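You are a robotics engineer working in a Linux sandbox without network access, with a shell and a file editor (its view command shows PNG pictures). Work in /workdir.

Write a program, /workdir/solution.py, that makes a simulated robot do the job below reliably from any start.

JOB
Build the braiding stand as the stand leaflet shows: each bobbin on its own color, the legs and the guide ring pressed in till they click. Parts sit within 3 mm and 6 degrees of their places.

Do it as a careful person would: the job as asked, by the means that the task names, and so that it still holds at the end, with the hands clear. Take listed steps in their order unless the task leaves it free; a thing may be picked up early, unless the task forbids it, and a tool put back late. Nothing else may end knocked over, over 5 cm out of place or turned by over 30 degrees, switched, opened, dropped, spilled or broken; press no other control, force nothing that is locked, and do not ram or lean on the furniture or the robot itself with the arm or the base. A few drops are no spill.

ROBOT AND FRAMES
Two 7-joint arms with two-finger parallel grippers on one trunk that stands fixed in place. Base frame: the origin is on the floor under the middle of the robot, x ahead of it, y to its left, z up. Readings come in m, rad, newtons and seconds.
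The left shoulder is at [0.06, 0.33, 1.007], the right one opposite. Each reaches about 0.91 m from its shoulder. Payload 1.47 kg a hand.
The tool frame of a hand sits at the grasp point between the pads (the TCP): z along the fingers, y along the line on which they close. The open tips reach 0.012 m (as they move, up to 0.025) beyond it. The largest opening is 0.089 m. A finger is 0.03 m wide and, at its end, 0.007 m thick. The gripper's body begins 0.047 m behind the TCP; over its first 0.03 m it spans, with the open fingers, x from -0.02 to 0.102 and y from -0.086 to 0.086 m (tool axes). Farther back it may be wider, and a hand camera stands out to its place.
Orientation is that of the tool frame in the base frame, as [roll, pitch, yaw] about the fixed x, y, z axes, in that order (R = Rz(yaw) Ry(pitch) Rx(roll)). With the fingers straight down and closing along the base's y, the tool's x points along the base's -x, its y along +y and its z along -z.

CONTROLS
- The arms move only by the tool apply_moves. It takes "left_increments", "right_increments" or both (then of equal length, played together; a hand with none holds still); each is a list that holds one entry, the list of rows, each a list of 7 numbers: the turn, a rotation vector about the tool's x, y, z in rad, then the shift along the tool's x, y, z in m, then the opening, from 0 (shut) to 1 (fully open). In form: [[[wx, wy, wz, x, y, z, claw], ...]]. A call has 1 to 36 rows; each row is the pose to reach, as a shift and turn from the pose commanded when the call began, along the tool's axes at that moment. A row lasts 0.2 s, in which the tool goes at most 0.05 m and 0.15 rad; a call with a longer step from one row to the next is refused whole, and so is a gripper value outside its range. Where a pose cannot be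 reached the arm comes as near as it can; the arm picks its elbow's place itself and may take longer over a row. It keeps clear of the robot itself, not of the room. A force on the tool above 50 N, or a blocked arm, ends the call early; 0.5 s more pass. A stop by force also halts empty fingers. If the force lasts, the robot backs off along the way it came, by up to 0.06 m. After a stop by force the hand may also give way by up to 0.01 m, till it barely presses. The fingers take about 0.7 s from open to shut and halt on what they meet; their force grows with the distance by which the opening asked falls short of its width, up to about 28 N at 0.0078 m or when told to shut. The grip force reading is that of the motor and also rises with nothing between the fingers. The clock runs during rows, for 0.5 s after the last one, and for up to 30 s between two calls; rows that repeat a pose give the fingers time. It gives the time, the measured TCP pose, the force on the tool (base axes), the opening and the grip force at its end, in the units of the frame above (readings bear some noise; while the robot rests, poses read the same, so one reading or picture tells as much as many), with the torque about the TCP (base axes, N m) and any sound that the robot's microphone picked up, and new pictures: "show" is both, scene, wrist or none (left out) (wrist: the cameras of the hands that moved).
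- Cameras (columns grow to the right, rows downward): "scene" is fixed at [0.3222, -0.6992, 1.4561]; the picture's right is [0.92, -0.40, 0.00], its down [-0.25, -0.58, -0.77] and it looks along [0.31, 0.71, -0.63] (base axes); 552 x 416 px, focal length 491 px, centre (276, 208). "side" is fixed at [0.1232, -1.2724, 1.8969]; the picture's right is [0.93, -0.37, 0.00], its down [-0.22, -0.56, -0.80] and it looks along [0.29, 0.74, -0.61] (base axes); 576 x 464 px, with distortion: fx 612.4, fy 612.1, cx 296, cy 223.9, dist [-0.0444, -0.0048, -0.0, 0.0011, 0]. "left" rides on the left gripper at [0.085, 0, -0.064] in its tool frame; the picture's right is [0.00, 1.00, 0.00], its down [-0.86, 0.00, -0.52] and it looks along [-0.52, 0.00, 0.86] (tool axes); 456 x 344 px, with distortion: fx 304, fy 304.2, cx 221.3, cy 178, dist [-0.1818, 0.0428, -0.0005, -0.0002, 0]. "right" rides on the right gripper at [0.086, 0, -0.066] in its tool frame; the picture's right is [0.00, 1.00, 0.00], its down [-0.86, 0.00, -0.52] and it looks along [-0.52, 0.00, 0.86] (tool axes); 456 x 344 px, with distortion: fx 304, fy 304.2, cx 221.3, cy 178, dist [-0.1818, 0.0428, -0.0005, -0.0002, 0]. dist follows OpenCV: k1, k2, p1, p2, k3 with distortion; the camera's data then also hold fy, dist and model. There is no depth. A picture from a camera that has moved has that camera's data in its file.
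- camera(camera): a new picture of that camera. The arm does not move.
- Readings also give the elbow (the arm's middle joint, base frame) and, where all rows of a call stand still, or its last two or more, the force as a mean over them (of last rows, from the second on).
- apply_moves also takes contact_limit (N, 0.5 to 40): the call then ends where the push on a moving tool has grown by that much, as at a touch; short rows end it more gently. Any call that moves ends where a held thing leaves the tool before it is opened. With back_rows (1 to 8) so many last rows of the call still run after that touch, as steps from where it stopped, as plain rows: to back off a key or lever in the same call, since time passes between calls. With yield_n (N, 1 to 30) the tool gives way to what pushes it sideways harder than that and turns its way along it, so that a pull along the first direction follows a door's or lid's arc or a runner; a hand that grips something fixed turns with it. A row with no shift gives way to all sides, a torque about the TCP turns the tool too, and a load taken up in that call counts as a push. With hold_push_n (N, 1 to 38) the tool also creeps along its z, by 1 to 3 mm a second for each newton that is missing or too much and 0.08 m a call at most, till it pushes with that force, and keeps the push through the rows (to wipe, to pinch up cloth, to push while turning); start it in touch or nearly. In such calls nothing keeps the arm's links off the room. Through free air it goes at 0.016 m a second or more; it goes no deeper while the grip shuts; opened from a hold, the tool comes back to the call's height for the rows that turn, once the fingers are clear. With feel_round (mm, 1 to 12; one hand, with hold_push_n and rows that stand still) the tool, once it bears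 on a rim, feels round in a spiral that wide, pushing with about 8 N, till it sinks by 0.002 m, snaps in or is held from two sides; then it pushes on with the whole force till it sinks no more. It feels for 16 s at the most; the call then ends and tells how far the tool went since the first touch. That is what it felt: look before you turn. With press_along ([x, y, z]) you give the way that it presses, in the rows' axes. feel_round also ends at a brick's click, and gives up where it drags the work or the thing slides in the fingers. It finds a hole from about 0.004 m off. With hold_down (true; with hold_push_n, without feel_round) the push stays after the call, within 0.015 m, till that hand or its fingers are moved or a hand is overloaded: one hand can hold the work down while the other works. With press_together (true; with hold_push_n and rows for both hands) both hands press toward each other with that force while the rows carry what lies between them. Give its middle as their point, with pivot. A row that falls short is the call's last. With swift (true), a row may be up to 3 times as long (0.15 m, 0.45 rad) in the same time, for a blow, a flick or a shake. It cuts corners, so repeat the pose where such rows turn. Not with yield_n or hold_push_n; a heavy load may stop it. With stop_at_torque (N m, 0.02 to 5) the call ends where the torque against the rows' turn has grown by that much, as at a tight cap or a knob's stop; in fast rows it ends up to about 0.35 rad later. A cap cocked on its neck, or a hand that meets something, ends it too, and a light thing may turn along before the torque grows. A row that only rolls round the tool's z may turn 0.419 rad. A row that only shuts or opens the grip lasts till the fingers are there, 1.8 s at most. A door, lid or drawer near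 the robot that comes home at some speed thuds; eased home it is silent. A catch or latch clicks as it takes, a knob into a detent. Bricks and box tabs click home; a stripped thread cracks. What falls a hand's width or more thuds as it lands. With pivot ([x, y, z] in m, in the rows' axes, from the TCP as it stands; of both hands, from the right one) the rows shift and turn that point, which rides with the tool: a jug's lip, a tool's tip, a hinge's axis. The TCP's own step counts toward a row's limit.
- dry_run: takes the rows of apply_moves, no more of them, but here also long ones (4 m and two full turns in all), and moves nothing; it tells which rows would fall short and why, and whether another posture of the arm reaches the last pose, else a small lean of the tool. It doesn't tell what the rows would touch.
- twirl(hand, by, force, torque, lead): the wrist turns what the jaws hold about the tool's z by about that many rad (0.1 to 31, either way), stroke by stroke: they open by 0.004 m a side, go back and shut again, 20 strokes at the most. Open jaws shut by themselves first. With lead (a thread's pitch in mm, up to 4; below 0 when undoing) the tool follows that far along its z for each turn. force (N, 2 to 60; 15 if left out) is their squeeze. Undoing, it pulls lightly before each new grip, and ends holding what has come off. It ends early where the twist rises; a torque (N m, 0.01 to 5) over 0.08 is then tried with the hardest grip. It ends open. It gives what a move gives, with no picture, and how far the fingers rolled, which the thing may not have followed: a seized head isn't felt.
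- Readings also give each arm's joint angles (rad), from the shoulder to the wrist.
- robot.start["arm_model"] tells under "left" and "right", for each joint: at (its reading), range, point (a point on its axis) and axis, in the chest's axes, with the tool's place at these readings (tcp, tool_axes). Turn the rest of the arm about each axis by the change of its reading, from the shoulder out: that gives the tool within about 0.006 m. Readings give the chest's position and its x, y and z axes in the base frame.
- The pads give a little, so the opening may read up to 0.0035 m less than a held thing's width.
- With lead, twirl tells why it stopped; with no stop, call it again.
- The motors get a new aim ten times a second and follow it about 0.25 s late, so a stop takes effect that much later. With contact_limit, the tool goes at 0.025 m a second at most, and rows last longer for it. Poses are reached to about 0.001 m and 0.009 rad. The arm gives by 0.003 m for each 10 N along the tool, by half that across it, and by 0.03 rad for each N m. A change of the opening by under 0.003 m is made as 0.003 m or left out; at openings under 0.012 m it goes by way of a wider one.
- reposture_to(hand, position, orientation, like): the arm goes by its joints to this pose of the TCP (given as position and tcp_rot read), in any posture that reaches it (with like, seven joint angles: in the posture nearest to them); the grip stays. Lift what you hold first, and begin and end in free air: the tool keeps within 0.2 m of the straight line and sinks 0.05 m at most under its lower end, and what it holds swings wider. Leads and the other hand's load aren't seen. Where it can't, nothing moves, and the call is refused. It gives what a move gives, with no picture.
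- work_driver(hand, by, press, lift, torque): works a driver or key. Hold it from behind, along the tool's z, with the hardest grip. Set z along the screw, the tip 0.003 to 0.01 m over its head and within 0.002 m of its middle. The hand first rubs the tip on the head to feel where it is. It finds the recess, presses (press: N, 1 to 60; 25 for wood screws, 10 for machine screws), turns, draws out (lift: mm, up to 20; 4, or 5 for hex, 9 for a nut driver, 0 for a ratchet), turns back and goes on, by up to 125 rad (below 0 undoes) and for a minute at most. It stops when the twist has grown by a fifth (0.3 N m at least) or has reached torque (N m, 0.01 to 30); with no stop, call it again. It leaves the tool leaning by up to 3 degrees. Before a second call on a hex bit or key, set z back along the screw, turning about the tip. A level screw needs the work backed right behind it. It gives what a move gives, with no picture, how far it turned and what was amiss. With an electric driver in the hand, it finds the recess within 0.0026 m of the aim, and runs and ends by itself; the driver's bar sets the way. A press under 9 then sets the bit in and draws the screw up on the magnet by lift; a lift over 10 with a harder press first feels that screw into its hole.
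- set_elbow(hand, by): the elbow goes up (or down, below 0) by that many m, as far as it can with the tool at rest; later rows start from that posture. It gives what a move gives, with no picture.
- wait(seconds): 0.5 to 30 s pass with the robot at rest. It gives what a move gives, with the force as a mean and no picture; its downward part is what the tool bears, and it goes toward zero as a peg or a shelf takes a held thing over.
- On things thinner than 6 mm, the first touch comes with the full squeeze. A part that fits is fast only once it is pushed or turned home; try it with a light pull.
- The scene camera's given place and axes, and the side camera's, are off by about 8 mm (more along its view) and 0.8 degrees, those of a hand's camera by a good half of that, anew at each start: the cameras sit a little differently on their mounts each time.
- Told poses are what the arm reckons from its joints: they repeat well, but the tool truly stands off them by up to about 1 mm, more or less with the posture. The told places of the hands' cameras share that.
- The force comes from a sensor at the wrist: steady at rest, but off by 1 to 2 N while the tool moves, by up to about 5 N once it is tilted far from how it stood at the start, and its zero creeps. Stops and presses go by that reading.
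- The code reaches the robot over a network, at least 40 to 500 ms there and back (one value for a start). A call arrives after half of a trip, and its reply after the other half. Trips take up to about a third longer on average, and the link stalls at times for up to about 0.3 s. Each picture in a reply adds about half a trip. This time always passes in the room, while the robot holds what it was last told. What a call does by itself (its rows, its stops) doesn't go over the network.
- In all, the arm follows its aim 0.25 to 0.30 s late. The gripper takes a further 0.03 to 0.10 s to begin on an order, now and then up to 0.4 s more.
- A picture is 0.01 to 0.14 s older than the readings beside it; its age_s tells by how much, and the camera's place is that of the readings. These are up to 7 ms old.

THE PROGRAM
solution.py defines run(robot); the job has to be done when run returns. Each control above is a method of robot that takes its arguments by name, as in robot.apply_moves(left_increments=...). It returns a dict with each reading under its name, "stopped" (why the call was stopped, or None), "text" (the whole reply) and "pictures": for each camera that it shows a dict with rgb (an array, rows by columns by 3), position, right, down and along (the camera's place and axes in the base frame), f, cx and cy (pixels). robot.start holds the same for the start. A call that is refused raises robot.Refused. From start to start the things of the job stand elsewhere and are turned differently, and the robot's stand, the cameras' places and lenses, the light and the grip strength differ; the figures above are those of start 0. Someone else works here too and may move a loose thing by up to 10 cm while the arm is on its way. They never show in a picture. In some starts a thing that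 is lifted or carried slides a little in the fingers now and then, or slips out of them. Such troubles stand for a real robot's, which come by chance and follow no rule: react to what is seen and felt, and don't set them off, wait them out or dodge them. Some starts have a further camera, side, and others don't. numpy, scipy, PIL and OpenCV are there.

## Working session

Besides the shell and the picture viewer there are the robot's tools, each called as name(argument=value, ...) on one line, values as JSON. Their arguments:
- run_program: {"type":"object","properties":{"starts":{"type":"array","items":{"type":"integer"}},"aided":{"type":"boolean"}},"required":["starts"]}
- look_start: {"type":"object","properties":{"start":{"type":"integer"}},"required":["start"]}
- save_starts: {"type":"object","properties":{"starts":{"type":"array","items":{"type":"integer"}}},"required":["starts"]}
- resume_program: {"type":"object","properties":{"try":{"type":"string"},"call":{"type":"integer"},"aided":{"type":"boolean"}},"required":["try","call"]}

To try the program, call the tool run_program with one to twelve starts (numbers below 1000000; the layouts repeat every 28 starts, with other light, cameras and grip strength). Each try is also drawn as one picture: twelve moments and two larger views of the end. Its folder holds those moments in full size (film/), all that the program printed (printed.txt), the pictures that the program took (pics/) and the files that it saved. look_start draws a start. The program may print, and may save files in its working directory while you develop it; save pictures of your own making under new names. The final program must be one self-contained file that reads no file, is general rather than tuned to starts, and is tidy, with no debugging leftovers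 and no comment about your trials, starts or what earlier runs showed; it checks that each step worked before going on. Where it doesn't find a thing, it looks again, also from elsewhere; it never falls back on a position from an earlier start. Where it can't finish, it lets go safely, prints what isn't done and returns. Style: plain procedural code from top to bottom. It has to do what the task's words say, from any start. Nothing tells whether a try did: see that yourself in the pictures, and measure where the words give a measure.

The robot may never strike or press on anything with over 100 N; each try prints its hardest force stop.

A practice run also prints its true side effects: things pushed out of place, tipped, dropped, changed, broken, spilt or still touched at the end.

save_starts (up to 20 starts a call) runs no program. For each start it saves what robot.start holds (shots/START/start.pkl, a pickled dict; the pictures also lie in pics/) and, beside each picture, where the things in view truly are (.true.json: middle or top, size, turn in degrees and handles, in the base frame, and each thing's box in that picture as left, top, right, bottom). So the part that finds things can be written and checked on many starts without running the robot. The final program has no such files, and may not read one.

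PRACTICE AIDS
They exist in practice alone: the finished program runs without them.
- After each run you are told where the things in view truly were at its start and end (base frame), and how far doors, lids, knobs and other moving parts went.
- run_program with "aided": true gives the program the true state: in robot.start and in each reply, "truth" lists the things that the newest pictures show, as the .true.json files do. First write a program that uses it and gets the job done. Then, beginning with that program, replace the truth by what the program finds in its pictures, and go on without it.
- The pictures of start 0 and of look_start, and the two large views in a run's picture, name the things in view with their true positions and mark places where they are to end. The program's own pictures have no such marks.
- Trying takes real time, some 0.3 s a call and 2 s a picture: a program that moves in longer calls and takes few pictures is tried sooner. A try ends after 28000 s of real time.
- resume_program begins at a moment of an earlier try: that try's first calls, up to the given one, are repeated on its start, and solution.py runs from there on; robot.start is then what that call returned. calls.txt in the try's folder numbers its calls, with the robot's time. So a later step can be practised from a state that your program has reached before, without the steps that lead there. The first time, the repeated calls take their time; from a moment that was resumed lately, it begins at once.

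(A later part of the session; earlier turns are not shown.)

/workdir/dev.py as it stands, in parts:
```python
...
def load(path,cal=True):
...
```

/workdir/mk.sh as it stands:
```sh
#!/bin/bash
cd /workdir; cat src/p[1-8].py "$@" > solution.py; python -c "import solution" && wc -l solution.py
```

run_program(starts=[1020,1021,1022,1023,1024,1025,1026,1027,1028,1029,1030,1031], aided=false)

```text
start 1020: the program ran to its end; ended at 824 s after 417 calls; force stops 0; side effects: none; picture: runs/026_start1020/film.png
truly, at the start (base frame, m): large counterweight middle [0.475, -0.258, 0.752], turned -101.0 degrees; small counterweight middle [0.63, -0.393, 0.755], turned 112.0 degrees; wound bobbin middle [0.758, 0.187, 0.766], turned -96.0 degrees; wound bobbin middle [0.56, 0.036, 0.766], turned 74.0 degrees; wound bobbin middle [0.639, 0.042, 0.766], turned -83.0 degrees; wound bobbin middle [0.68, 0.193, 0.766], turned 7.0 degrees; round stand top middle [0.71, -0.31, 0.77], turned -90.0 degrees; stand leg middle [0.56, 0.085, 0.823], turned -90.0 degrees; stand leg middle [0.62, 0.085, 0.823], turned -90.0 degrees; stand leg middle [0.68, 0.085, 0.823], turned -90.0 degrees; stand leg middle [0.74, 0.085, 0.823], turned -90.0 degrees; guide ring middle [0.493, -0.438, 0.75], turned 93.0 degrees; stand parts board middle [0.65, -0.085, 0.753], turned -90.0 degrees; stand base middle [0.69, -0.085, 0.776], turned -90.0 degrees
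truly, at the end (base frame, m): large counterweight middle [0.69, -0.086, 0.778], turned 151.0 degrees; small counterweight middle [0.69, -0.086, 0.792], turned -158.0 degrees; wound bobbin middle [0.689, -0.151, 0.789], turned -96.0 degrees; wound bobbin middle [0.756, -0.086, 0.789], turned -67.0 degrees; wound bobbin middle [0.624, -0.085, 0.789], turned -49.0 degrees; wound bobbin middle [0.69, -0.019, 0.789], turned -14.0 degrees; round stand top middle [0.69, -0.085, 0.893], turned -90.0 degrees; stand leg middle [0.726, -0.122, 0.828], turned -104.0 degrees; stand leg middle [0.726, -0.05, 0.828], turned -100.0 degrees; stand leg middle [0.654, -0.122, 0.828], turned -130.0 degrees; stand leg middle [0.654, -0.05, 0.828], turned -109.0 degrees; guide ring middle [0.69, -0.085, 0.899], turned -158.0 degrees

start 1021: the program ran to its end; ended at 758 s after 374 calls; force stops 0; side effects: none; picture: runs/026_start1021/film.png
truly, at the start (base frame, m): large counterweight middle [0.455, 0.041, 0.755], turned 88.0 degrees; small counterweight middle [0.461, -0.309, 0.747], turned 20.0 degrees; wound bobbin middle [0.509, 0.19, 0.766], turned 75.0 degrees; wound bobbin middle [0.626, 0.314, 0.766], turned -35.0 degrees; wound bobbin middle [0.675, 0.373, 0.766], turned -134.0 degrees; wound bobbin middle [0.451, 0.162, 0.766], turned 26.0 degrees; round stand top middle [0.66, -0.16, 0.77], turned -90.0 degrees; stand leg middle [0.51, 0.235, 0.823], turned -90.0 degrees; stand leg middle [0.57, 0.235, 0.823], turned -90.0 degrees; stand leg middle [0.63, 0.235, 0.823], turned -90.0 degrees; stand leg middle [0.69, 0.235, 0.823], turned -90.0 degrees; guide ring middle [0.44, -0.167, 0.758], turned -133.0 degrees; stand parts board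 middle [0.6, 0.065, 0.753], turned -90.0 degrees; stand base middle [0.64, 0.065, 0.776], turned -90.0 degrees
truly, at the end (base frame, m): large counterweight middle [0.641, 0.065, 0.778], turned 82.0 degrees; small counterweight middle [0.641, 0.065, 0.792], turned 54.0 degrees; wound bobbin middle [0.64, -0.001, 0.789], turned 24.0 degrees; wound bobbin middle [0.706, 0.065, 0.789], turned -31.0 degrees; wound bobbin middle [0.574, 0.065, 0.789], turned -141.0 degrees; wound bobbin middle [0.641, 0.131, 0.789], turned -13.0 degrees; round stand top middle [0.639, 0.065, 0.893], turned 0.0 degrees; stand leg middle [0.676, 0.029, 0.828], turned -76.0 degrees; stand leg middle [0.676, 0.101, 0.828], turned -100.0 degrees; stand leg middle [0.604, 0.029, 0.828], turned -105.0 degrees; stand leg middle [0.604, 0.101, 0.828], turned -100.0 degrees; guide ring middle [0.639, 0.065, 0.899], turned -119.0 degrees

start 1022: the program ran to its end; ended at 765 s after 440 calls; force stops 0; side effects: none; picture: runs/026_start1022/film.png
truly, at the start (base frame, m): large counterweight middle [0.424, 0.048, 0.752], turned 83.0 degrees; small counterweight middle [0.723, -0.378, 0.755], turned -83.0 degrees; wound bobbin middle [0.538, 0.138, 0.766], turned 167.0 degrees; wound bobbin middle [0.611, 0.042, 0.766], turned -168.0 degrees; wound bobbin middle [0.598, 0.258, 0.761], turned 66.0 degrees; wound bobbin middle [0.799, 0.219, 0.755], turned -93.0 degrees; round stand top middle [0.66, -0.31, 0.77], turned -90.0 degrees; stand leg middle [0.51, 0.085, 0.823], turned -90.0 degrees; stand leg middle [0.57, 0.085, 0.823], turned -90.0 degrees; stand leg middle [0.63, 0.085, 0.823], turned -90.0 degrees; stand leg middle [0.69, 0.085, 0.823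], turned -90.0 degrees; guide ring middle [0.546, -0.353, 0.758], turned 10.0 degrees; stand parts board middle [0.6, -0.085, 0.753], turned -90.0 degrees; stand base middle [0.64, -0.085, 0.776], turned -90.0 degrees
truly, at the end (base frame, m): large counterweight middle [0.639, -0.085, 0.778], turned -28.0 degrees; small counterweight middle [0.639, -0.086, 0.792], turned -9.0 degrees; wound bobbin middle [0.64, -0.151, 0.789], turned -153.0 degrees; wound bobbin middle [0.705, -0.086, 0.789], turned 9.0 degrees; wound bobbin middle [0.574, -0.085, 0.789], turned -51.0 degrees; wound bobbin middle [0.638, -0.02, 0.789], turned 20.0 degrees; round stand top middle [0.64, -0.085, 0.893], turned -90.0 degrees; stand leg middle [0.675, -0.121, 0.828], turned -95.0 degrees; stand leg middle [0.675, -0.049, 0.828], turned -99.0 degrees; stand leg middle [0.603, -0.122, 0.828], turned -105.0 degrees; stand leg middle [0.603, -0.05, 0.828], turned -110.0 degrees; guide ring middle [0.64, -0.085, 0.899], turned 35.0 degrees
red bobbin: stopped (right hand): the held thing left the tool; the commanded pose is now the measured one

start 1023: the program ran to its end; ended at 641 s after 382 calls; force stops 0; side effects: none; picture: runs/026_start1023/film.png
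truly, at the start (base frame, m): large counterweight middle [0.489, -0.057, 0.755], turned 179.0 degrees; small counterweight middle [0.478, -0.14, 0.752], turned 18.0 degrees; wound bobbin middle [0.8, 0.207, 0.766], turned -171.0 degrees; wound bobbin middle [0.566, 0.339, 0.766], turned 93.0 degrees; wound bobbin middle [0.708, 0.381, 0.766], turned 95.0 degrees; wound bobbin middle [0.467, 0.31, 0.761], turned 168.0 degrees; round stand top middle [0.71, -0.16, 0.77], turned -90.0 degrees; stand leg middle [0.56, 0.235, 0.823], turned -90.0 degrees; stand leg middle [0.62, 0.235, 0.823], turned -90.0 degrees; stand leg middle [0.68, 0.235, 0.823], turned -90.0 degrees; stand leg middle [0.74, 0.235, 0.823], turned -90.0 degrees; guide ring middle [0.559, -0.14, 0.758], turned 19.0 degrees; stand parts board middle [0.65, 0.065, 0.753], turned -90.0 degrees
truly, at the end (base frame, m): large counterweight middle [0.691, 0.065, 0.778], turned 179.0 degrees; small counterweight middle [0.691, 0.065, 0.792], turned -114.0 degrees; wound bobbin middle [0.691, -0.001, 0.789], turned 143.0 degrees; wound bobbin middle [0.756, 0.064, 0.789], turned 132.0 degrees; wound bobbin middle [0.623, 0.065, 0.789], turned 104.0 degrees; wound bobbin middle [0.69, 0.131, 0.789], turned 51.0 degrees; round stand top middle [0.69, 0.065, 0.893], turned -90.0 degrees; stand leg middle [0.726, 0.029, 0.828], turned -102.0 degrees; stand leg middle [0.726, 0.101, 0.828], turned -95.0 degrees; stand leg middle [0.654, 0.029, 0.828], turned -105.0 degrees; stand leg middle [0.654, 0.101, 0.828], turned -100.0 degrees; guide ring middle [0.69, 0.065, 0.899], turned 20.0 degrees

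start 1024: the program ran to its end; ended at 821 s after 457 calls; force stops 0; side effects: none; picture: runs/026_start1024/film.png
truly, at the start (base frame, m): large counterweight middle [0.455, 0.118, 0.755], turned -31.0 degrees; small counterweight middle [0.565, -0.276, 0.755], turned -135.0 degrees; wound bobbin middle [0.743, 0.193, 0.766], turned -58.0 degrees; wound bobbin middle [0.799, 0.124, 0.755], turned 87.0 degrees; wound bobbin middle [0.582, 0.176, 0.766], turned -169.0 degrees; wound bobbin middle [0.588, 0.235, 0.766], turned -53.0 degrees; round stand top middle [0.66, -0.26, 0.77], turned -90.0 degrees; stand leg middle [0.51, 0.135, 0.823], turned -90.0 degrees; stand leg middle [0.57, 0.135, 0.823], turned -90.0 degrees; stand leg middle [0.63, 0.135, 0.823], turned -90.0 degrees; stand leg middle [0.69, 0.135, 0.823], turned -90.0 degrees; guide ring middle [0.514, -0.388, 0.75], turned -178.0 degrees; stand parts board middle [0.6, -0.035, 0.753], turned -90.0 degrees; stand base middle [0.64, -0.035, 0.776], turned -90.0 degrees
truly, at the end (base frame, m): large counterweight middle [0.64, -0.036, 0.778], turned -53.0 degrees; small counterweight middle [0.64, -0.035, 0.792], turned -120.0 degrees; wound bobbin middle [0.64, -0.102, 0.789], turned -33.0 degrees; wound bobbin middle [0.706, -0.035, 0.789], turned -177.0 degrees; wound bobbin middle [0.574, -0.035, 0.789], turned -3.0 degrees; wound bobbin middle [0.64, 0.03, 0.789], turned -144.0 degrees; round stand top middle [0.64, -0.035, 0.893], turned -90.0 degrees; stand leg middle [0.676, -0.071, 0.828], turned -100.0 degrees; stand leg middle [0.676, 0.001, 0.828], turned -106.0 degrees; stand leg middle [0.604, -0.071, 0.828], turned -105.0 degrees; stand leg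 middle [0.604, 0.001, 0.828], turned -105.0 degrees; guide ring middle [0.64, -0.035, 0.899], turned -139.0 degrees

start 1025: the program ran to its end; ended at 1095 s after 576 calls; force stops 0; side effects: none; picture: runs/026_start1025/film.png
truly, at the start (base frame, m): large counterweight middle [0.522, -0.014, 0.755], turned -12.0 degrees; small counterweight middle [0.562, -0.191, 0.755], turned 28.0 degrees; wound bobbin middle [0.523, 0.062, 0.766], turned 41.0 degrees; wound bobbin middle [0.502, 0.259, 0.766], turned -34.0 degrees; wound bobbin middle [0.753, 0.356, 0.761], turned -148.0 degrees; wound bobbin middle [0.718, 0.24, 0.766], turned -80.0 degrees; round stand top middle [0.71, -0.21, 0.77], turned -90.0 degrees; stand leg middle [0.56, 0.185, 0.823], turned -90.0 degrees; stand leg middle [0.62, 0.185, 0.823], turned -90.0 degrees; stand leg middle [0.68, 0.185, 0.823], turned -90.0 degrees; stand leg middle [0.74, 0.185, 0.823], turned -90.0 degrees; guide ring middle [0.478, -0.284, 0.757], turned 30.0 degrees; stand parts board middle [0.65, 0.015, 0.753], turned -90.0 degrees; stand base middle [0.69, 0.015, 0.776], turned -90.0 degrees
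truly, at the end (base frame, m): large counterweight middle [0.691, 0.014, 0.778], turned -43.0 degrees; small counterweight middle [0.69, 0.014, 0.792], turned 111.0 degrees; wound bobbin middle [0.691, -0.052, 0.789], turned 60.0 degrees; wound bobbin middle [0.757, 0.013, 0.789], turned 27.0 degrees; wound bobbin middle [0.624, 0.015, 0.789], turned 133.0 degrees; wound bobbin middle [0.692, 0.08, 0.789], turned 92.0 degrees; round stand top middle [0.691, 0.015, 0.893], turned 0.0 degrees; stand leg middle [0.727, -0.022, 0.828], turned -150.0 degrees; stand leg middle [0.727, 0.05, 0.828], turned -95.0 degrees; stand leg middle [0.655, -0.022, 0.828], turned -107.0 degrees; stand leg middle [0.655, 0.05, 0.828], turned -102.0 degrees; guide ring middle [0.691, 0.015, 0.899], turned 178.0 degrees
small weight: stopped (right hand): the held thing left the tool; the commanded pose is now the measured one
green bobbin: stopped (left hand): the held thing left the tool; the commanded pose is now the measured one

start 1026: the program ran to its end; ended at 660 s after 395 calls; force stops 0; side effects: none; picture: runs/026_start1026/film.png
truly, at the start (base frame, m): large counterweight middle [0.504, -0.001, 0.755], turned -40.0 degrees; small counterweight middle [0.502, -0.29, 0.755], turned 176.0 degrees; wound bobbin middle [0.498, 0.094, 0.766], turned 42.0 degrees; wound bobbin middle [0.679, 0.358, 0.761], turned 147.0 degrees; wound bobbin middle [0.711, 0.248, 0.766], turned -124.0 degrees; wound bobbin middle [0.5, 0.315, 0.766], turned 120.0 degrees; round stand top middle [0.71, -0.21, 0.77], turned -90.0 degrees; stand leg middle [0.56, 0.185, 0.823], turned -90.0 degrees; stand leg middle [0.62, 0.185, 0.823], turned -90.0 degrees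; stand leg middle [0.68, 0.185, 0.823], turned -90.0 degrees; stand leg middle [0.74, 0.185, 0.823], turned -90.0 degrees; guide ring middle [0.545, -0.371, 0.75], turned 126.0 degrees; stand parts board middle [0.65, 0.015, 0.753], turned -90.0 degrees; stand base middle [0.69, 0.015, 0.776], turned -90.0 degrees
truly, at the end (base frame, m): large counterweight middle [0.691, 0.014, 0.778], turned -77.0 degrees; small counterweight middle [0.69, 0.016, 0.792], turned -92.0 degrees; wound bobbin middle [0.69, -0.051, 0.789], turned 62.0 degrees; wound bobbin middle [0.756, 0.014, 0.789], turned 52.0 degrees; wound bobbin middle [0.623, 0.015, 0.789], turned -166.0 degrees; wound bobbin middle [0.689, 0.081, 0.789], turned 83.0 degrees; round stand top middle [0.689, 0.015, 0.893], turned 0.0 degrees; stand leg middle [0.726, -0.021, 0.828], turned -145.0 degrees; stand leg middle [0.726, 0.051, 0.828], turned -102.0 degrees; stand leg middle [0.654, -0.021, 0.828], turned -105.0 degrees; stand leg middle [0.654, 0.051, 0.828], turned -101.0 degrees; guide ring middle [0.689, 0.015, 0.899], turned 96.0 degrees

start 1027: the program ran to its end; ended at 651 s after 396 calls; force stops 0; side effects: none; picture: runs/026_start1027/film.png
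truly, at the start (base frame, m): large counterweight middle [0.584, -0.104, 0.755], turned 95.0 degrees; small counterweight middle [0.569, -0.303, 0.747], turned 66.0 degrees; wound bobbin middle [0.692, 0.327, 0.766], turned 68.0 degrees; wound bobbin middle [0.73, 0.388, 0.766], turned -97.0 degrees; wound bobbin middle [0.768, 0.283, 0.766], turned 54.0 degrees; wound bobbin middle [0.809, 0.213, 0.766], turned 62.0 degrees; round stand top middle [0.71, -0.16, 0.77], turned -90.0 degrees; stand leg middle [0.56, 0.235, 0.823], turned -90.0 degrees; stand leg middle [0.62, 0.235, 0.823], turned -90.0 degrees; stand leg middle [0.68, 0.235, 0.823], turned -90.0 degrees; stand leg middle [0.74, 0.235, 0.823], turned -90.0 degrees; guide ring middle [0.594, -0.187, 0.758], turned -13.0 degrees; stand parts board middle [0.65, 0.065, 0.753], turned -90.0 degrees; stand base middle [0.69, 0.065, 0.776], turned -90.0 degrees
truly, at the end (base frame, m): large counterweight middle [0.69, 0.065, 0.778], turned 94.0 degrees; small counterweight middle [0.691, 0.065, 0.792], turned 155.0 degrees; wound bobbin middle [0.691, -0.002, 0.789], turned 58.0 degrees; wound bobbin middle [0.756, 0.064, 0.789], turned -82.0 degrees; wound bobbin middle [0.624, 0.065, 0.789], turned 99.0 degrees; wound bobbin middle [0.69, 0.131, 0.789], turned 32.0 degrees; round stand top middle [0.69, 0.065, 0.893], turned -90.0 degrees; stand leg middle [0.726, 0.029, 0.828], turned -63.0 degrees; stand leg middle [0.726, 0.101, 0.828], turned -96.0 degrees; stand leg middle [0.654, 0.029, 0.828], turned -105.0 degrees; stand leg middle [0.654, 0.101, 0.828], turned -101.0 degrees; guide ring middle [0.69, 0.065, 0.899], turned 61.0 degrees

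start 1028: the program ran to its end; ended at 929 s after 460 calls; force stops 0; side effects: none; picture: runs/026_start1028/film.png
truly, at the start (base frame, m): large counterweight middle [0.495, -0.107, 0.755], turned -47.0 degrees; small counterweight middle [0.504, -0.485, 0.747], turned -132.0 degrees; wound bobbin middle [0.516, -0.018, 0.766], turned 61.0 degrees; wound bobbin middle [0.798, 0.186, 0.766], turned 24.0 degrees; wound bobbin middle [0.621, 0.234, 0.766], turned -19.0 degrees; wound bobbin middle [0.737, 0.239, 0.766], turned -42.0 degrees; round stand top middle [0.71, -0.31, 0.77], turned -90.0 degrees; stand leg middle [0.56, 0.085, 0.823], turned -90.0 degrees; stand leg middle [0.62, 0.085, 0.823], turned -90.0 degrees; stand leg middle [0.68, 0.085, 0.823], turned -90.0 degrees; stand leg middle [0.74, 0.085, 0.823], turned -90.0 degrees; guide ring middle [0.676, -0.48, 0.75], turned 147.0 degrees; stand base middle [0.69, -0.085, 0.776], turned -90.0 degrees; stand parts board middle [0.65, -0.085, 0.753], turned -90.0 degrees
truly, at the end (base frame, m): large counterweight middle [0.69, -0.086, 0.778], turned -73.0 degrees; small counterweight middle [0.689, -0.087, 0.792], turned -110.0 degrees; wound bobbin middle [0.69, -0.152, 0.789], turned 56.0 degrees; wound bobbin middle [0.755, -0.086, 0.789], turned 53.0 degrees; wound bobbin middle [0.623, -0.085, 0.789], turned -2.0 degrees; wound bobbin middle [0.69, -0.02, 0.789], turned -68.0 degrees; round stand top middle [0.689, -0.087, 0.893], turned -90.0 degrees; stand leg middle [0.725, -0.122, 0.828], turned -102.0 degrees; stand leg middle [0.725, -0.05, 0.828], turned -100.0 degrees; stand leg middle [0.653, -0.122, 0.828], turned -80.0 degrees; stand leg middle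 [0.653, -0.05, 0.828], turned -105.0 degrees; guide ring middle [0.689, -0.087, 0.899], turned -172.0 degrees
top: stopped in row 1 (right hand): the held thing left the tool; the commanded pose is now the measured one

start 1029: the program ran to its end; ended at 789 s after 424 calls; force stops 0; side effects: none; picture: runs/026_start1029/film.png
truly, at the start (base frame, m): large counterweight middle [0.6, -0.127, 0.755], turned -16.0 degrees; small counterweight middle [0.662, -0.302, 0.755], turned -92.0 degrees; wound bobbin middle [0.521, 0.37, 0.755], turned 4.0 degrees; wound bobbin middle [0.491, 0.093, 0.766], turned 28.0 degrees; wound bobbin middle [0.784, 0.371, 0.755], turned 176.0 degrees; wound bobbin middle [0.699, 0.331, 0.766], turned -117.0 degrees; round stand top middle [0.71, -0.21, 0.77], turned -90.0 degrees; stand leg middle [0.56, 0.185, 0.823], turned -90.0 degrees; stand leg middle [0.62, 0.185, 0.823], turned -90.0 degrees; stand leg middle [0.68, 0.185, 0.823], turned -90.0 degrees; stand leg middle [0.74, 0.185, 0.823], turned -90.0 degrees; guide ring middle [0.591, -0.369, 0.75], turned -137.0 degrees; stand parts board middle [0.65, 0.015, 0.753], turned -90.0 degrees; stand base middle [0.69, 0.015, 0.776], turned -90.0 degrees
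truly, at the end (base frame, m): large counterweight middle [0.691, 0.015, 0.778], turned -47.0 degrees; small counterweight middle [0.69, 0.015, 0.792], turned -113.0 degrees; wound bobbin middle [0.69, -0.052, 0.789], turned 18.0 degrees; wound bobbin middle [0.756, 0.015, 0.789], turned -33.0 degrees; wound bobbin middle [0.624, 0.014, 0.789], turned -133.0 degrees; wound bobbin middle [0.69, 0.081, 0.789], turned -146.0 degrees; round stand top middle [0.69, 0.015, 0.893], turned 0.0 degrees; stand leg middle [0.726, -0.021, 0.828], turned -145.0 degrees; stand leg middle [0.726, 0.051, 0.828], turned -95.0 degrees; stand leg middle [0.654, -0.021, 0.828], turned -106.0 degrees; stand leg middle [0.654, 0.051, 0.828], turned -100.0 degrees; guide ring middle [0.69, 0.015, 0.899], turned -71.0 degrees

start 1030: the program ran to its end; ended at 1121 s after 581 calls; force stops 0; side effects: none; picture: runs/026_start1030/film.png
truly, at the start (base frame, m): large counterweight middle [0.485, -0.063, 0.755], turned 96.0 degrees; small counterweight middle [0.607, -0.33, 0.747], turned -37.0 degrees; wound bobbin middle [0.583, 0.432, 0.755], turned 3.0 degrees; wound bobbin middle [0.474, 0.307, 0.766], turned -106.0 degrees; wound bobbin middle [0.788, 0.196, 0.761], turned -101.0 degrees; wound bobbin middle [0.522, 0.405, 0.758], turned 10.0 degrees; round stand top middle [0.66, -0.16, 0.77], turned -90.0 degrees; stand leg middle [0.51, 0.235, 0.823], turned -90.0 degrees; stand leg middle [0.57, 0.235, 0.823], turned -90.0 degrees; stand leg middle [0.63, 0.235, 0.823], turned -90.0 degrees; stand leg middle [0.69, 0.235, 0.823], turned -90.0 degrees; guide ring middle [0.454, -0.15, 0.758], turned 171.0 degrees; stand parts board middle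 [0.6, 0.065, 0.753], turned -90.0 degrees; stand base middle [0.64, 0.065, 0.776], turned -90.0 degrees
truly, at the end (base frame, m): large counterweight middle [0.64, 0.064, 0.778], turned 98.0 degrees; small counterweight middle [0.64, 0.064, 0.792], turned 32.0 degrees; wound bobbin middle [0.639, -0.002, 0.789], turned -164.0 degrees; wound bobbin middle [0.705, 0.063, 0.789], turned 60.0 degrees; wound bobbin middle [0.573, 0.063, 0.789], turned -107.0 degrees; wound bobbin middle [0.64, 0.129, 0.789], turned 18.0 degrees; round stand top middle [0.639, 0.065, 0.893], turned 0.0 degrees; stand leg middle [0.675, 0.028, 0.828], turned -77.0 degrees; stand leg middle [0.675, 0.1, 0.828], turned -100.0 degrees; stand leg middle [0.603, 0.028, 0.828], turned -107.0 degrees; stand leg middle [0.603, 0.1, 0.828], turned -95.0 degrees; guide ring middle [0.639, 0.065, 0.899], turned 54.0 degrees
blue bobbin: the fingers stand at 0.0 mm
ring: stopped (left hand): the held thing left the tool; the commanded pose is now the measured one

start 1031: the program ran to its end; ended at 691 s after 355 calls; force stops 0; side effects: none; picture: runs/026_start1031/film.png
truly, at the start (base frame, m): large counterweight middle [0.431, -0.009, 0.754], turned 30.0 degrees; small counterweight middle [0.618, -0.268, 0.752], turned -91.0 degrees; wound bobbin middle [0.462, 0.136, 0.766], turned 2.0 degrees; wound bobbin middle [0.455, 0.381, 0.766], turned -2.0 degrees; wound bobbin middle [0.621, 0.361, 0.766], turned 8.0 degrees; wound bobbin middle [0.708, 0.276, 0.766], turned 168.0 degrees; round stand top middle [0.66, -0.16, 0.77], turned -90.0 degrees; stand leg middle [0.51, 0.235, 0.823], turned -90.0 degrees; stand leg middle [0.57, 0.235, 0.823],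 turned -90.0 degrees; stand leg middle [0.63, 0.235, 0.823], turned -90.0 degrees; stand leg middle [0.69, 0.235, 0.823], turned -90.0 degrees; guide ring middle [0.484, -0.299, 0.75], turned -5.0 degrees; stand base middle [0.64, 0.065, 0.776], turned -90.0 degrees; stand parts board middle [0.6, 0.065, 0.753], turned -90.0 degrees
truly, at the end (base frame, m): large counterweight middle [0.64, 0.065, 0.778], turned 79.0 degrees; small counterweight middle [0.64, 0.065, 0.792], turned 38.0 degrees; wound bobbin middle [0.641, -0.002, 0.789], turned -33.0 degrees; wound bobbin middle [0.707, 0.065, 0.789], turned 47.0 degrees; wound bobbin middle [0.573, 0.065, 0.789], turned -2.0 degrees; wound bobbin middle [0.641, 0.131, 0.789], turned -167.0 degrees; round stand top middle [0.64, 0.064, 0.893], turned 0.0 degrees; stand leg middle [0.676, 0.029, 0.828], turned -89.0 degrees; stand leg middle [0.676, 0.101, 0.828], turned -100.0 degrees; stand leg middle [0.604, 0.029, 0.828], turned -105.0 degrees; stand leg middle [0.604, 0.101, 0.828], turned -95.0 degrees; guide ring middle [0.64, 0.064, 0.899], turned -51.0 degrees
```

```bash
cd /workdir; python t20.py runs/026_* | grep -v '^$' | cut -c1-200; for r in runs/026_*; do echo -n "$(grep -ciE 'snap|click' $r/log.txt) "; done; echo; for r in runs/01[4-9]_* runs/02[0-356]_*; do [ -f $r/printed.txt ] && grep -HE "left the tool" $r/printed.txt | cut -d: -f2; done | sed 's/ [0-9]$//; s/.* bobbin/bobbin/' | sort | uniq -c;  ls -d runs/01[4-9]_* runs/02[0-356]_* | wc -l
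```

```text
== 026_start1020
== 026_start1021
== 026_start1022
red bobbin: R (0.95 20>20) !SLIP@194 [0.67,-0.039,0.79]/0 R (0.54 10>10) 
== 026_start1023
== 026_start1024
red bobbin: L-relay (6.34 25>41 ['w30 to 29']) [0.458,-0.016,0.764]/0 R (0.48 10>10) 
== 026_start1025
small weight: R (1.54 10>10) !SLIP@202 [0.619,-0.129,0.756]/0 R (1.53 10>10) 
green bobbin: L (0.74 20>20) !SLIP@435 [0.719,0.247,0.766]/0 L (0.66 10>10) 
== 026_start1026
== 026_start1027
== 026_start1028
top: R (0.54 0>0) !SLIP@701 [0.711,-0.315,0.771]/0 R (0.54 0>0) 
== 026_start1029
ring: R-relay (5.31 0>0 ['w54 to 0']) [0.514,-0.001,0.76]/0 L (2.18 10>10)
== 026_start1030
yellow bobbin: L-relay (5.05 21>52 ['w30 to 29']) [0.451,0.003,0.764]/0 L (0.34 0>0) 
blue bobbin: L (2.41 29>60) !the fingers stand at 0@511 [0.583,0.523,0.752]/91 L (2.82 40>50) 
ring: L (2.07 0>0) !SLIP@925 [0.678,-0.048,0.769]/58 R (3.23 30>30)
== 026_start1031
5 5 5 5 5 5 5 5 5 5 5 5 
     15 bobbin
      2 large weight
      1 leg
      6 ring
      2 small weight
      2 top
89
```

```bash
cd /workdir && cat > t12.py <<'PY'
import glob,pickle,numpy as np
for p in sorted(glob.glob('runs/02[13]_*/data.pkl')):
    D=pickle.load(open(p,'rb')); S={}
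    for tr in [D['truth']]+[v['truth'] for v in D['views']]:
        for t in tr or []:
            if t['name'] in('stand base','stand parts board'): S.setdefault(t['name'],[]).append(t['centre'][:2]+[t.get('turn',t.get('yaw',0))])
    print(p[5:17],{k[-5:]:(np.abs(np.array(v)-v[0]).max(0)*(1000,1000,1)).round(1).tolist() for k,v in S.items()})
print(t)
PY
python t12.py; grep -E "CHOOSE|align fit|feel_round|STOCK" runs/025_start1010/log.txt | cut -c1-150 | head -50
```

```text
021_start241 {'board': [0.0, 0.0, 0.0], ' base': [0.0, 0.0, 0.0]}
021_start242 {'board': [0.0, 0.0, 0.0], ' base': [0.0, 0.0, 0.0]}
021_start243 {'board': [0.0, 0.0, 0.0], ' base': [0.0, 0.0, 0.0]}
021_start244 {'board': [0.0, 0.0, 0.0], ' base': [0.0, 0.0, 0.0]}
021_start247 {'board': [0.0, 0.0, 0.0], ' base': [0.0, 1.0, 0.0]}
021_start248 {'board': [0.0, 0.0, 0.0], ' base': [0.0, 0.0, 0.0]}
021_start249 {'board': [0.0, 0.0, 0.0], ' base': [1.0, 0.0, 0.0]}
021_start250 {'board': [0.0, 0.0, 0.0], ' base': [0.0, 0.0, 0.0]}
021_start251 {'board': [0.0, 0.0, 0.0], ' base': [0.0, 0.0, 0.0]}
023_start280 {'board': [0.0, 0.0, 0.0], ' base': [0.0, 0.0, 0.0]}
023_start282 {'board': [0.0, 0.0, 0.0], ' base': [0.0, 0.0, 0.0]}
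023_start283 {'board': [0.0, 0.0, 0.0], ' base': [0.0, 0.0, 0.0]}
023_start284 {' base': [0.0, 1.0, 0.0], 'board': [0.0, 0.0, 0.0]}
023_start286 {'board': [0.0, 0.0, 0.0], ' base': [1.0, 0.0, 0.0]}
023_start288 {' base': [0.0, 1.0, 0.0], 'board': [0.0, 0.0, 0.0]}
023_start290 {'board': [0.0, 0.0, 0.0], ' base': [0.0, 0.0, 0.0]}
023_start294 {'board': [0.0, 0.0, 0.0], ' base': [0.0, 0.0, 0.0]}
023_start295 {'board': [0.0, 0.0, 0.0], ' base': [0.0, 0.0, 0.0]}
023_start296 {' base': [0.0, 0.0, 0.0], 'board': [0.0, 0.0, 0.0]}
023_start302 {'board': [0.0, 0.0, 0.0], ' base': [0.0, 0.0, 0.0]}
023_start307 {'board': [0.0, 0.0, 0.0], ' base': [0.0, 0.0, 0.0]}
{'name': 'stand leaflet', 'centre': [0.908, 0.149, 0.873], 'size': [0.42, 0.193, 0.265], 'yaw': -91.0, 'tilt': 0, 'foot_top_z': [0.74, 1.005]}
  66.0 STOCK 37s [ 0.6911 -0.0859  0.7715] [ 0.6894 -0.0864  0.7684] {'leg 1': ([0.559, 0.084, 0.82], 0.1), 'leg 2': ([0.619, 0.084, 0.82], 0.1), 'leg
  66.0 CHOOSE large weight right seat 0.7s
 115.5   align fit base [-0.6 -0.3  0.1  0.   0.  -0.6] [0.93]
 133.3 CHOOSE small weight right seat 0.9s
 154.5   align fit base [ 0.2 -0.   0.3  0.   0.   0.8] [0.94]
 177.5     feel_round r [ 0.6882 -0.0877  0.8121] lag [ -2.3  -1.5 -19. ] F [-0.6  0.6  6.8] op 0.0276   [-0.0019, -0.0016, -0.0018] 
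 178.5     feel_round r [ 0.6873 -0.0893  0.8124] lag [-0.5 -1.7 -4.2] F [ 7.3 12.9 -0.6] op 0.0276    
 181.7 CHOOSE red bobbin left seat 1.7s
 216.5   align fit base [-2.1 -2.8  0.2  0.   0.  -2.9] [0.96]
 225.9 CHOOSE green bobbin left seat 0.7s
 255.5   align fit base [ 0.1  0.2 -0.1  0.   0.  -0.7] [0.95]
 264.4 CHOOSE yellow bobbin right seat 7.8s
 334.6   align fit base [-1.4 -2.2 -0.1  0.   0.  -0. ] [0.96 0.91 0.88]
 368.2   align fit base [ 0.3 -0.1  0.   0.   0.   3. ] [0.92 0.92 0.95]
 368.2 STOCK 32s [ 0.6895 -0.0885  0.7716] [ 0.6876 -0.0889  0.7687] {'leg 1': ([0.56, 0.083, 0.823], 0.1), 'leg 2': ([0.62, 0.083, 0.823], 0.0), 'leg
 368.2 CHOOSE yellow bobbin right seat 4.3s
 434.2   align fit base [-0.1 -0.2  0.2  0.   0.  -0.7] [0.93]
 445.4 CHOOSE blue bobbin left seat 1.3s
 475.1   align fit base [-0.4  0.1 -0.4  0.   0.  -0.8] [0.95]
 483.7 CHOOSE leg 1 right seat 4.0s
 524.3   align fit base [-0.1  0.1 -0.5  0.   0.  -0.6] [0.95]
 552.3 CHOOSE leg 2 right seat 2.6s
 573.9   align fit base [ 0.1 -0.1  0.4  0.   0.   1.5] [0.97]
 606.7 CHOOSE leg 3 right seat 3.8s
 632.9   align fit base [ 0.2  0.5 -0.1  0.   0.  -0.1] [0.95]
 668.7 CHOOSE leg 4 left seat 3.3s
 703.6   align fit base [0.4 0.2 0.1 0.  0.  0.9] [0.95]
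 734.0 CHOOSE top right seat 0.9s
 764.4   align fit base [-0.4 -0.6 -0.1  0.   0.  -1.5] [0.95]
 772.4 CHOOSE ring right seat 1.9s
 802.2   align fit base [ 0.6 -0.3  0.1  0.   0.   0.6] [0.87]
```

```bash
cd /workdir && cat > t12.py <<'PY'
import glob,re,numpy as np
num=lambda s:[float(x) for x in re.findall(r'-?\d+\.?\d*(?:e-?\d+)?',s)]
rows=[]
for p in sorted(glob.glob('runs/02[1356]_*/log.txt')):
    fr=[]; pend=None
    for l in open(p):
        m=re.search(r'CHOOSE (.*?) (left|right)',l)
        if m: name,hand=m.groups()
        if 'in hand' in l: fr=[]; h0=hand
        if 'feel_round' in l: fr.append(num(re.search(r'F \[(.*?)\]',l).group(1)))
        if 'lowered True' in l: pend=(p[5:18],name,hand,num(l.split('True')[1])[:2],fr)
        if 'align fit base' in l and pend: rows.append(pend+(num(l.split('base')[1])[:2],hand)); pend=None
W=[r for r in rows if r[4]]; print(len(rows),len(W))
o=np.array([np.hypot(*r[3]) for r in W]); print('offset pct',np.percentile(o,(50,75,90,100)).round(1))
for r in rows:
    if np.hypot(*r[3])>1.9 and r[4] or np.hypot(*r[5])>1.6: print(r[0],r[1],r[2][0],r[3],'F',[round(np.hypot(*f[:2])) for f in r[4]],'base',r[5],r[6][0])
PY
python t12.py
```

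```text
477 61
offset pct [2.  2.2 2.8 5.5]
021_start249/ large weight l [-1.9, 0.5] F [2, 0] base [0.4, -0.0] r
021_start249/ red bobbin l [-2.1, 0.8] F [1, 1] base [-1.4, -0.2] l
021_start250/ ring r [1.3, 1.9] F [1, 0] base [-0.3, 0.0] r
023_start280/ small weight r [-1.4, -1.7] F [2, 0] base [-0.1, -0.1] l
023_start282/ large weight r [-2.1, 0.1] F [2, 0] base [0.2, -0.1] r
023_start284/ large weight r [-2.2, -0.2] F [2, 1] base [-0.0, -0.6] r
023_start286/ small weight r [-2.4, 0.4] F [1, 1] base [0.3, -0.3] l
023_start286/ red bobbin l [-2.2, 0.5] F [2, 0] base [0.2, 0.5] l
023_start286/ green bobbin l [-2.0, -0.3] F [1, 4] base [-0.9, -0.1] l
023_start286/ yellow bobbin l [-2.0, 0.4] F [1, 0] base [-0.3, 0.0] l
023_start286/ blue bobbin l [-0.3, 2.0] F [2, 0] base [-0.1, -0.3] l
023_start302/ blue bobbin l [-0.8, 0.2] F [] base [-0.6, -1.8] l
023_start307/ blue bobbin l [1.4, -1.5] F [3, 0] base [0.1, 0.3] l
025_start1009 red bobbin l [-1.9, -0.6] F [2, 0] base [0.1, -0.2] l
025_start1010 small weight r [-2.6, -3.0] F [1, 15] base [-2.1, -2.8] l
025_start1010 green bobbin l [0.2, -0.3] F [] base [-1.4, -2.2] r
025_start1011 yellow bobbin l [-2.2, 0.4] F [2, 1] base [0.9, -0.2] l
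025_start1012 yellow bobbin l [-1.0, 1.7] F [1, 0] base [-0.8, 0.0] r
025_start1013 small weight r [1.8, -1.1] F [2, 0] base [0.4, 0.1] l
025_start1013 yellow bobbin l [0.1, -0.0] F [] base [1.5, 1.2] l
025_start1014 large weight l [-1.4, 1.4] F [2, 1] base [-1.2, -0.5] r
025_start1014 red bobbin l [-2.1, 0.7] F [3, 1] base [-0.5, -0.1] l
025_start1015 small weight r [-2.4, -1.4] F [2, 0] base [-0.4, 0.6] l
025_start1016 large weight r [-0.3, 2.6] F [0, 0] base [-0.7, -0.1] r
025_start1018 small weight r [-0.4, 4.0] F [1, 1] base [-0.7, -0.3] l
026_start1022 small weight r [-2.0, -1.7] F [1, 3] base [-0.7, -0.7] r
026_start1022 red bobbin r [-0.4, -0.5] F [] base [-2.1, -1.3] l
026_start1022 green bobbin l [-1.2, 0.8] F [2, 11] base [2.4, 1.5] l
026_start1022 yellow bobbin l [-1.3, 1.6] F [3, 0] base [-1.8, 1.2] l
026_start1022 leg 3 r [0.7, 0.0] F [] base [1.3, -1.4] l
026_start1023 small weight l [3.5, 4.3] F [0, 1] base [-0.1, -0.6] l
026_start1024 large weight r [-1.9, -1.0] F [1, 1] base [0.3, 0.0] r
026_start1024 yellow bobbin l [2.2, 2.5] F [2, 0] base [1.5, -0.7] l
026_start1025 large weight l [2.6, -2.2] F [1, 6] base [0.8, -0.9] r
026_start1028 small weight r [-1.8, -1.5] F [2, 1] base [-0.8, -0.8] l
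026_start1030 large weight l [-3.1, 1.5] F [1, 1] base [-0.7, -0.4] r
026_start1030 small weight r [1.0, 0.2] F [1, 2] base [-1.6, -0.5] l
026_start1031 yellow bobbin l [-1.7, 1.1] F [2, 0] base [0.1, 0.1] l
```

```bash
cd /workdir && awk 'length>120{print FILENAME":"FNR": "$0}' src/p[1-7].py; python -m pyflakes --version 2>/dev/null; python -m pycodestyle --version 2>/dev/null; ./mk.sh; python - <<'PY'
import ast,re,collections
s=open('/workdir/solution.py').read(); t=ast.parse(s)
names=collections.Counter(re.findall(r'[A-Za-z_]\w*',s))
for n in t.body:
    if isinstance(n,ast.FunctionDef):
        if names[n.name]<2: print('unused',n.name)
        used={x.id for x in ast.walk(n) if isinstance(x,ast.Name) and isinstance(x.ctx,ast.Load)}
        for a in n.args.args:
            if a.arg not in used: print('unused arg',n.name,a.arg)
        for x in {x.id for x in ast.walk(n) if isinstance(x,ast.Name) and isinstance(x.ctx,ast.Store)}-used-{'_'}: print('unused var',n.name,x)
    if isinstance(n,ast.Assign):
        for x in ast.walk(n.targets[0]):
            if isinstance(x,ast.Name) and names[x.id]<2: print('unused const',x.id)
print([n.name for n in t.body if isinstance(n,ast.FunctionDef) and not ast.get_docstring(n) and len(n.body)>2])
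PY
```

```text
src/p1.py:71:                      grips=[(0.054, 0, 0.0065), (0.042, 0, -0.004)], rests={0: 0, 0.4: 0.5, 0.75: 1.5, 1.15: 4, 1.45: 5})
src/p3.py:189:     return np.array([padded.ravel()[((cells + 20) @ strides)[:, None] + np.rint(moved(frame, points) / VOXEL).astype(int)
src/p3.py:194:     """How well the pictures bear out a pose, up to 1: by its edges' share that was met, their directions and colours."""
src/p3.py:303:         claim([tumbled] + [(merit + 0.04, frame, name) for merit, frame, other in resting if other == name], LEAST_MERIT)
src/p4.py:136:         if stop and (job['held'] or 'left the tool' not in stop):  # fingertips that pressed on a part count as holding it
src/p6.py:62:             (tools, width, solids, 0.0015), (tools, width + ROOM, solids, 0.0015), (tools, width + ROOM, upright, 0.003),
src/p6.py:87:         tools, ends = spins()[:, None] @ grasps, [job['parts'][name]] + [job['parts'][name] @ FLIP] * PARTS[name]['flips']
src/p6.py:104:                 best = min(best, (costs.min(), width, ends[end], ends[end] @ tools[spin, grasp], target @ spins()[turn]),
src/p6.py:120:     """Places on the board, well apart, with room for a part and the fingers, near both hands and off the wanted part."""
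src/p7.py:47:         resting = (0.0, None) if name in LEGS + ['top'] else search_near(name, frame[:3, 3], views, job['stand'], blockers)
1609 solution.py
unused angle_between
unused wrapped
['shifted', 'finger_solids', 'measured', 'rows_for', 'photograph', 'survey', 'is_seated', 'run']
```

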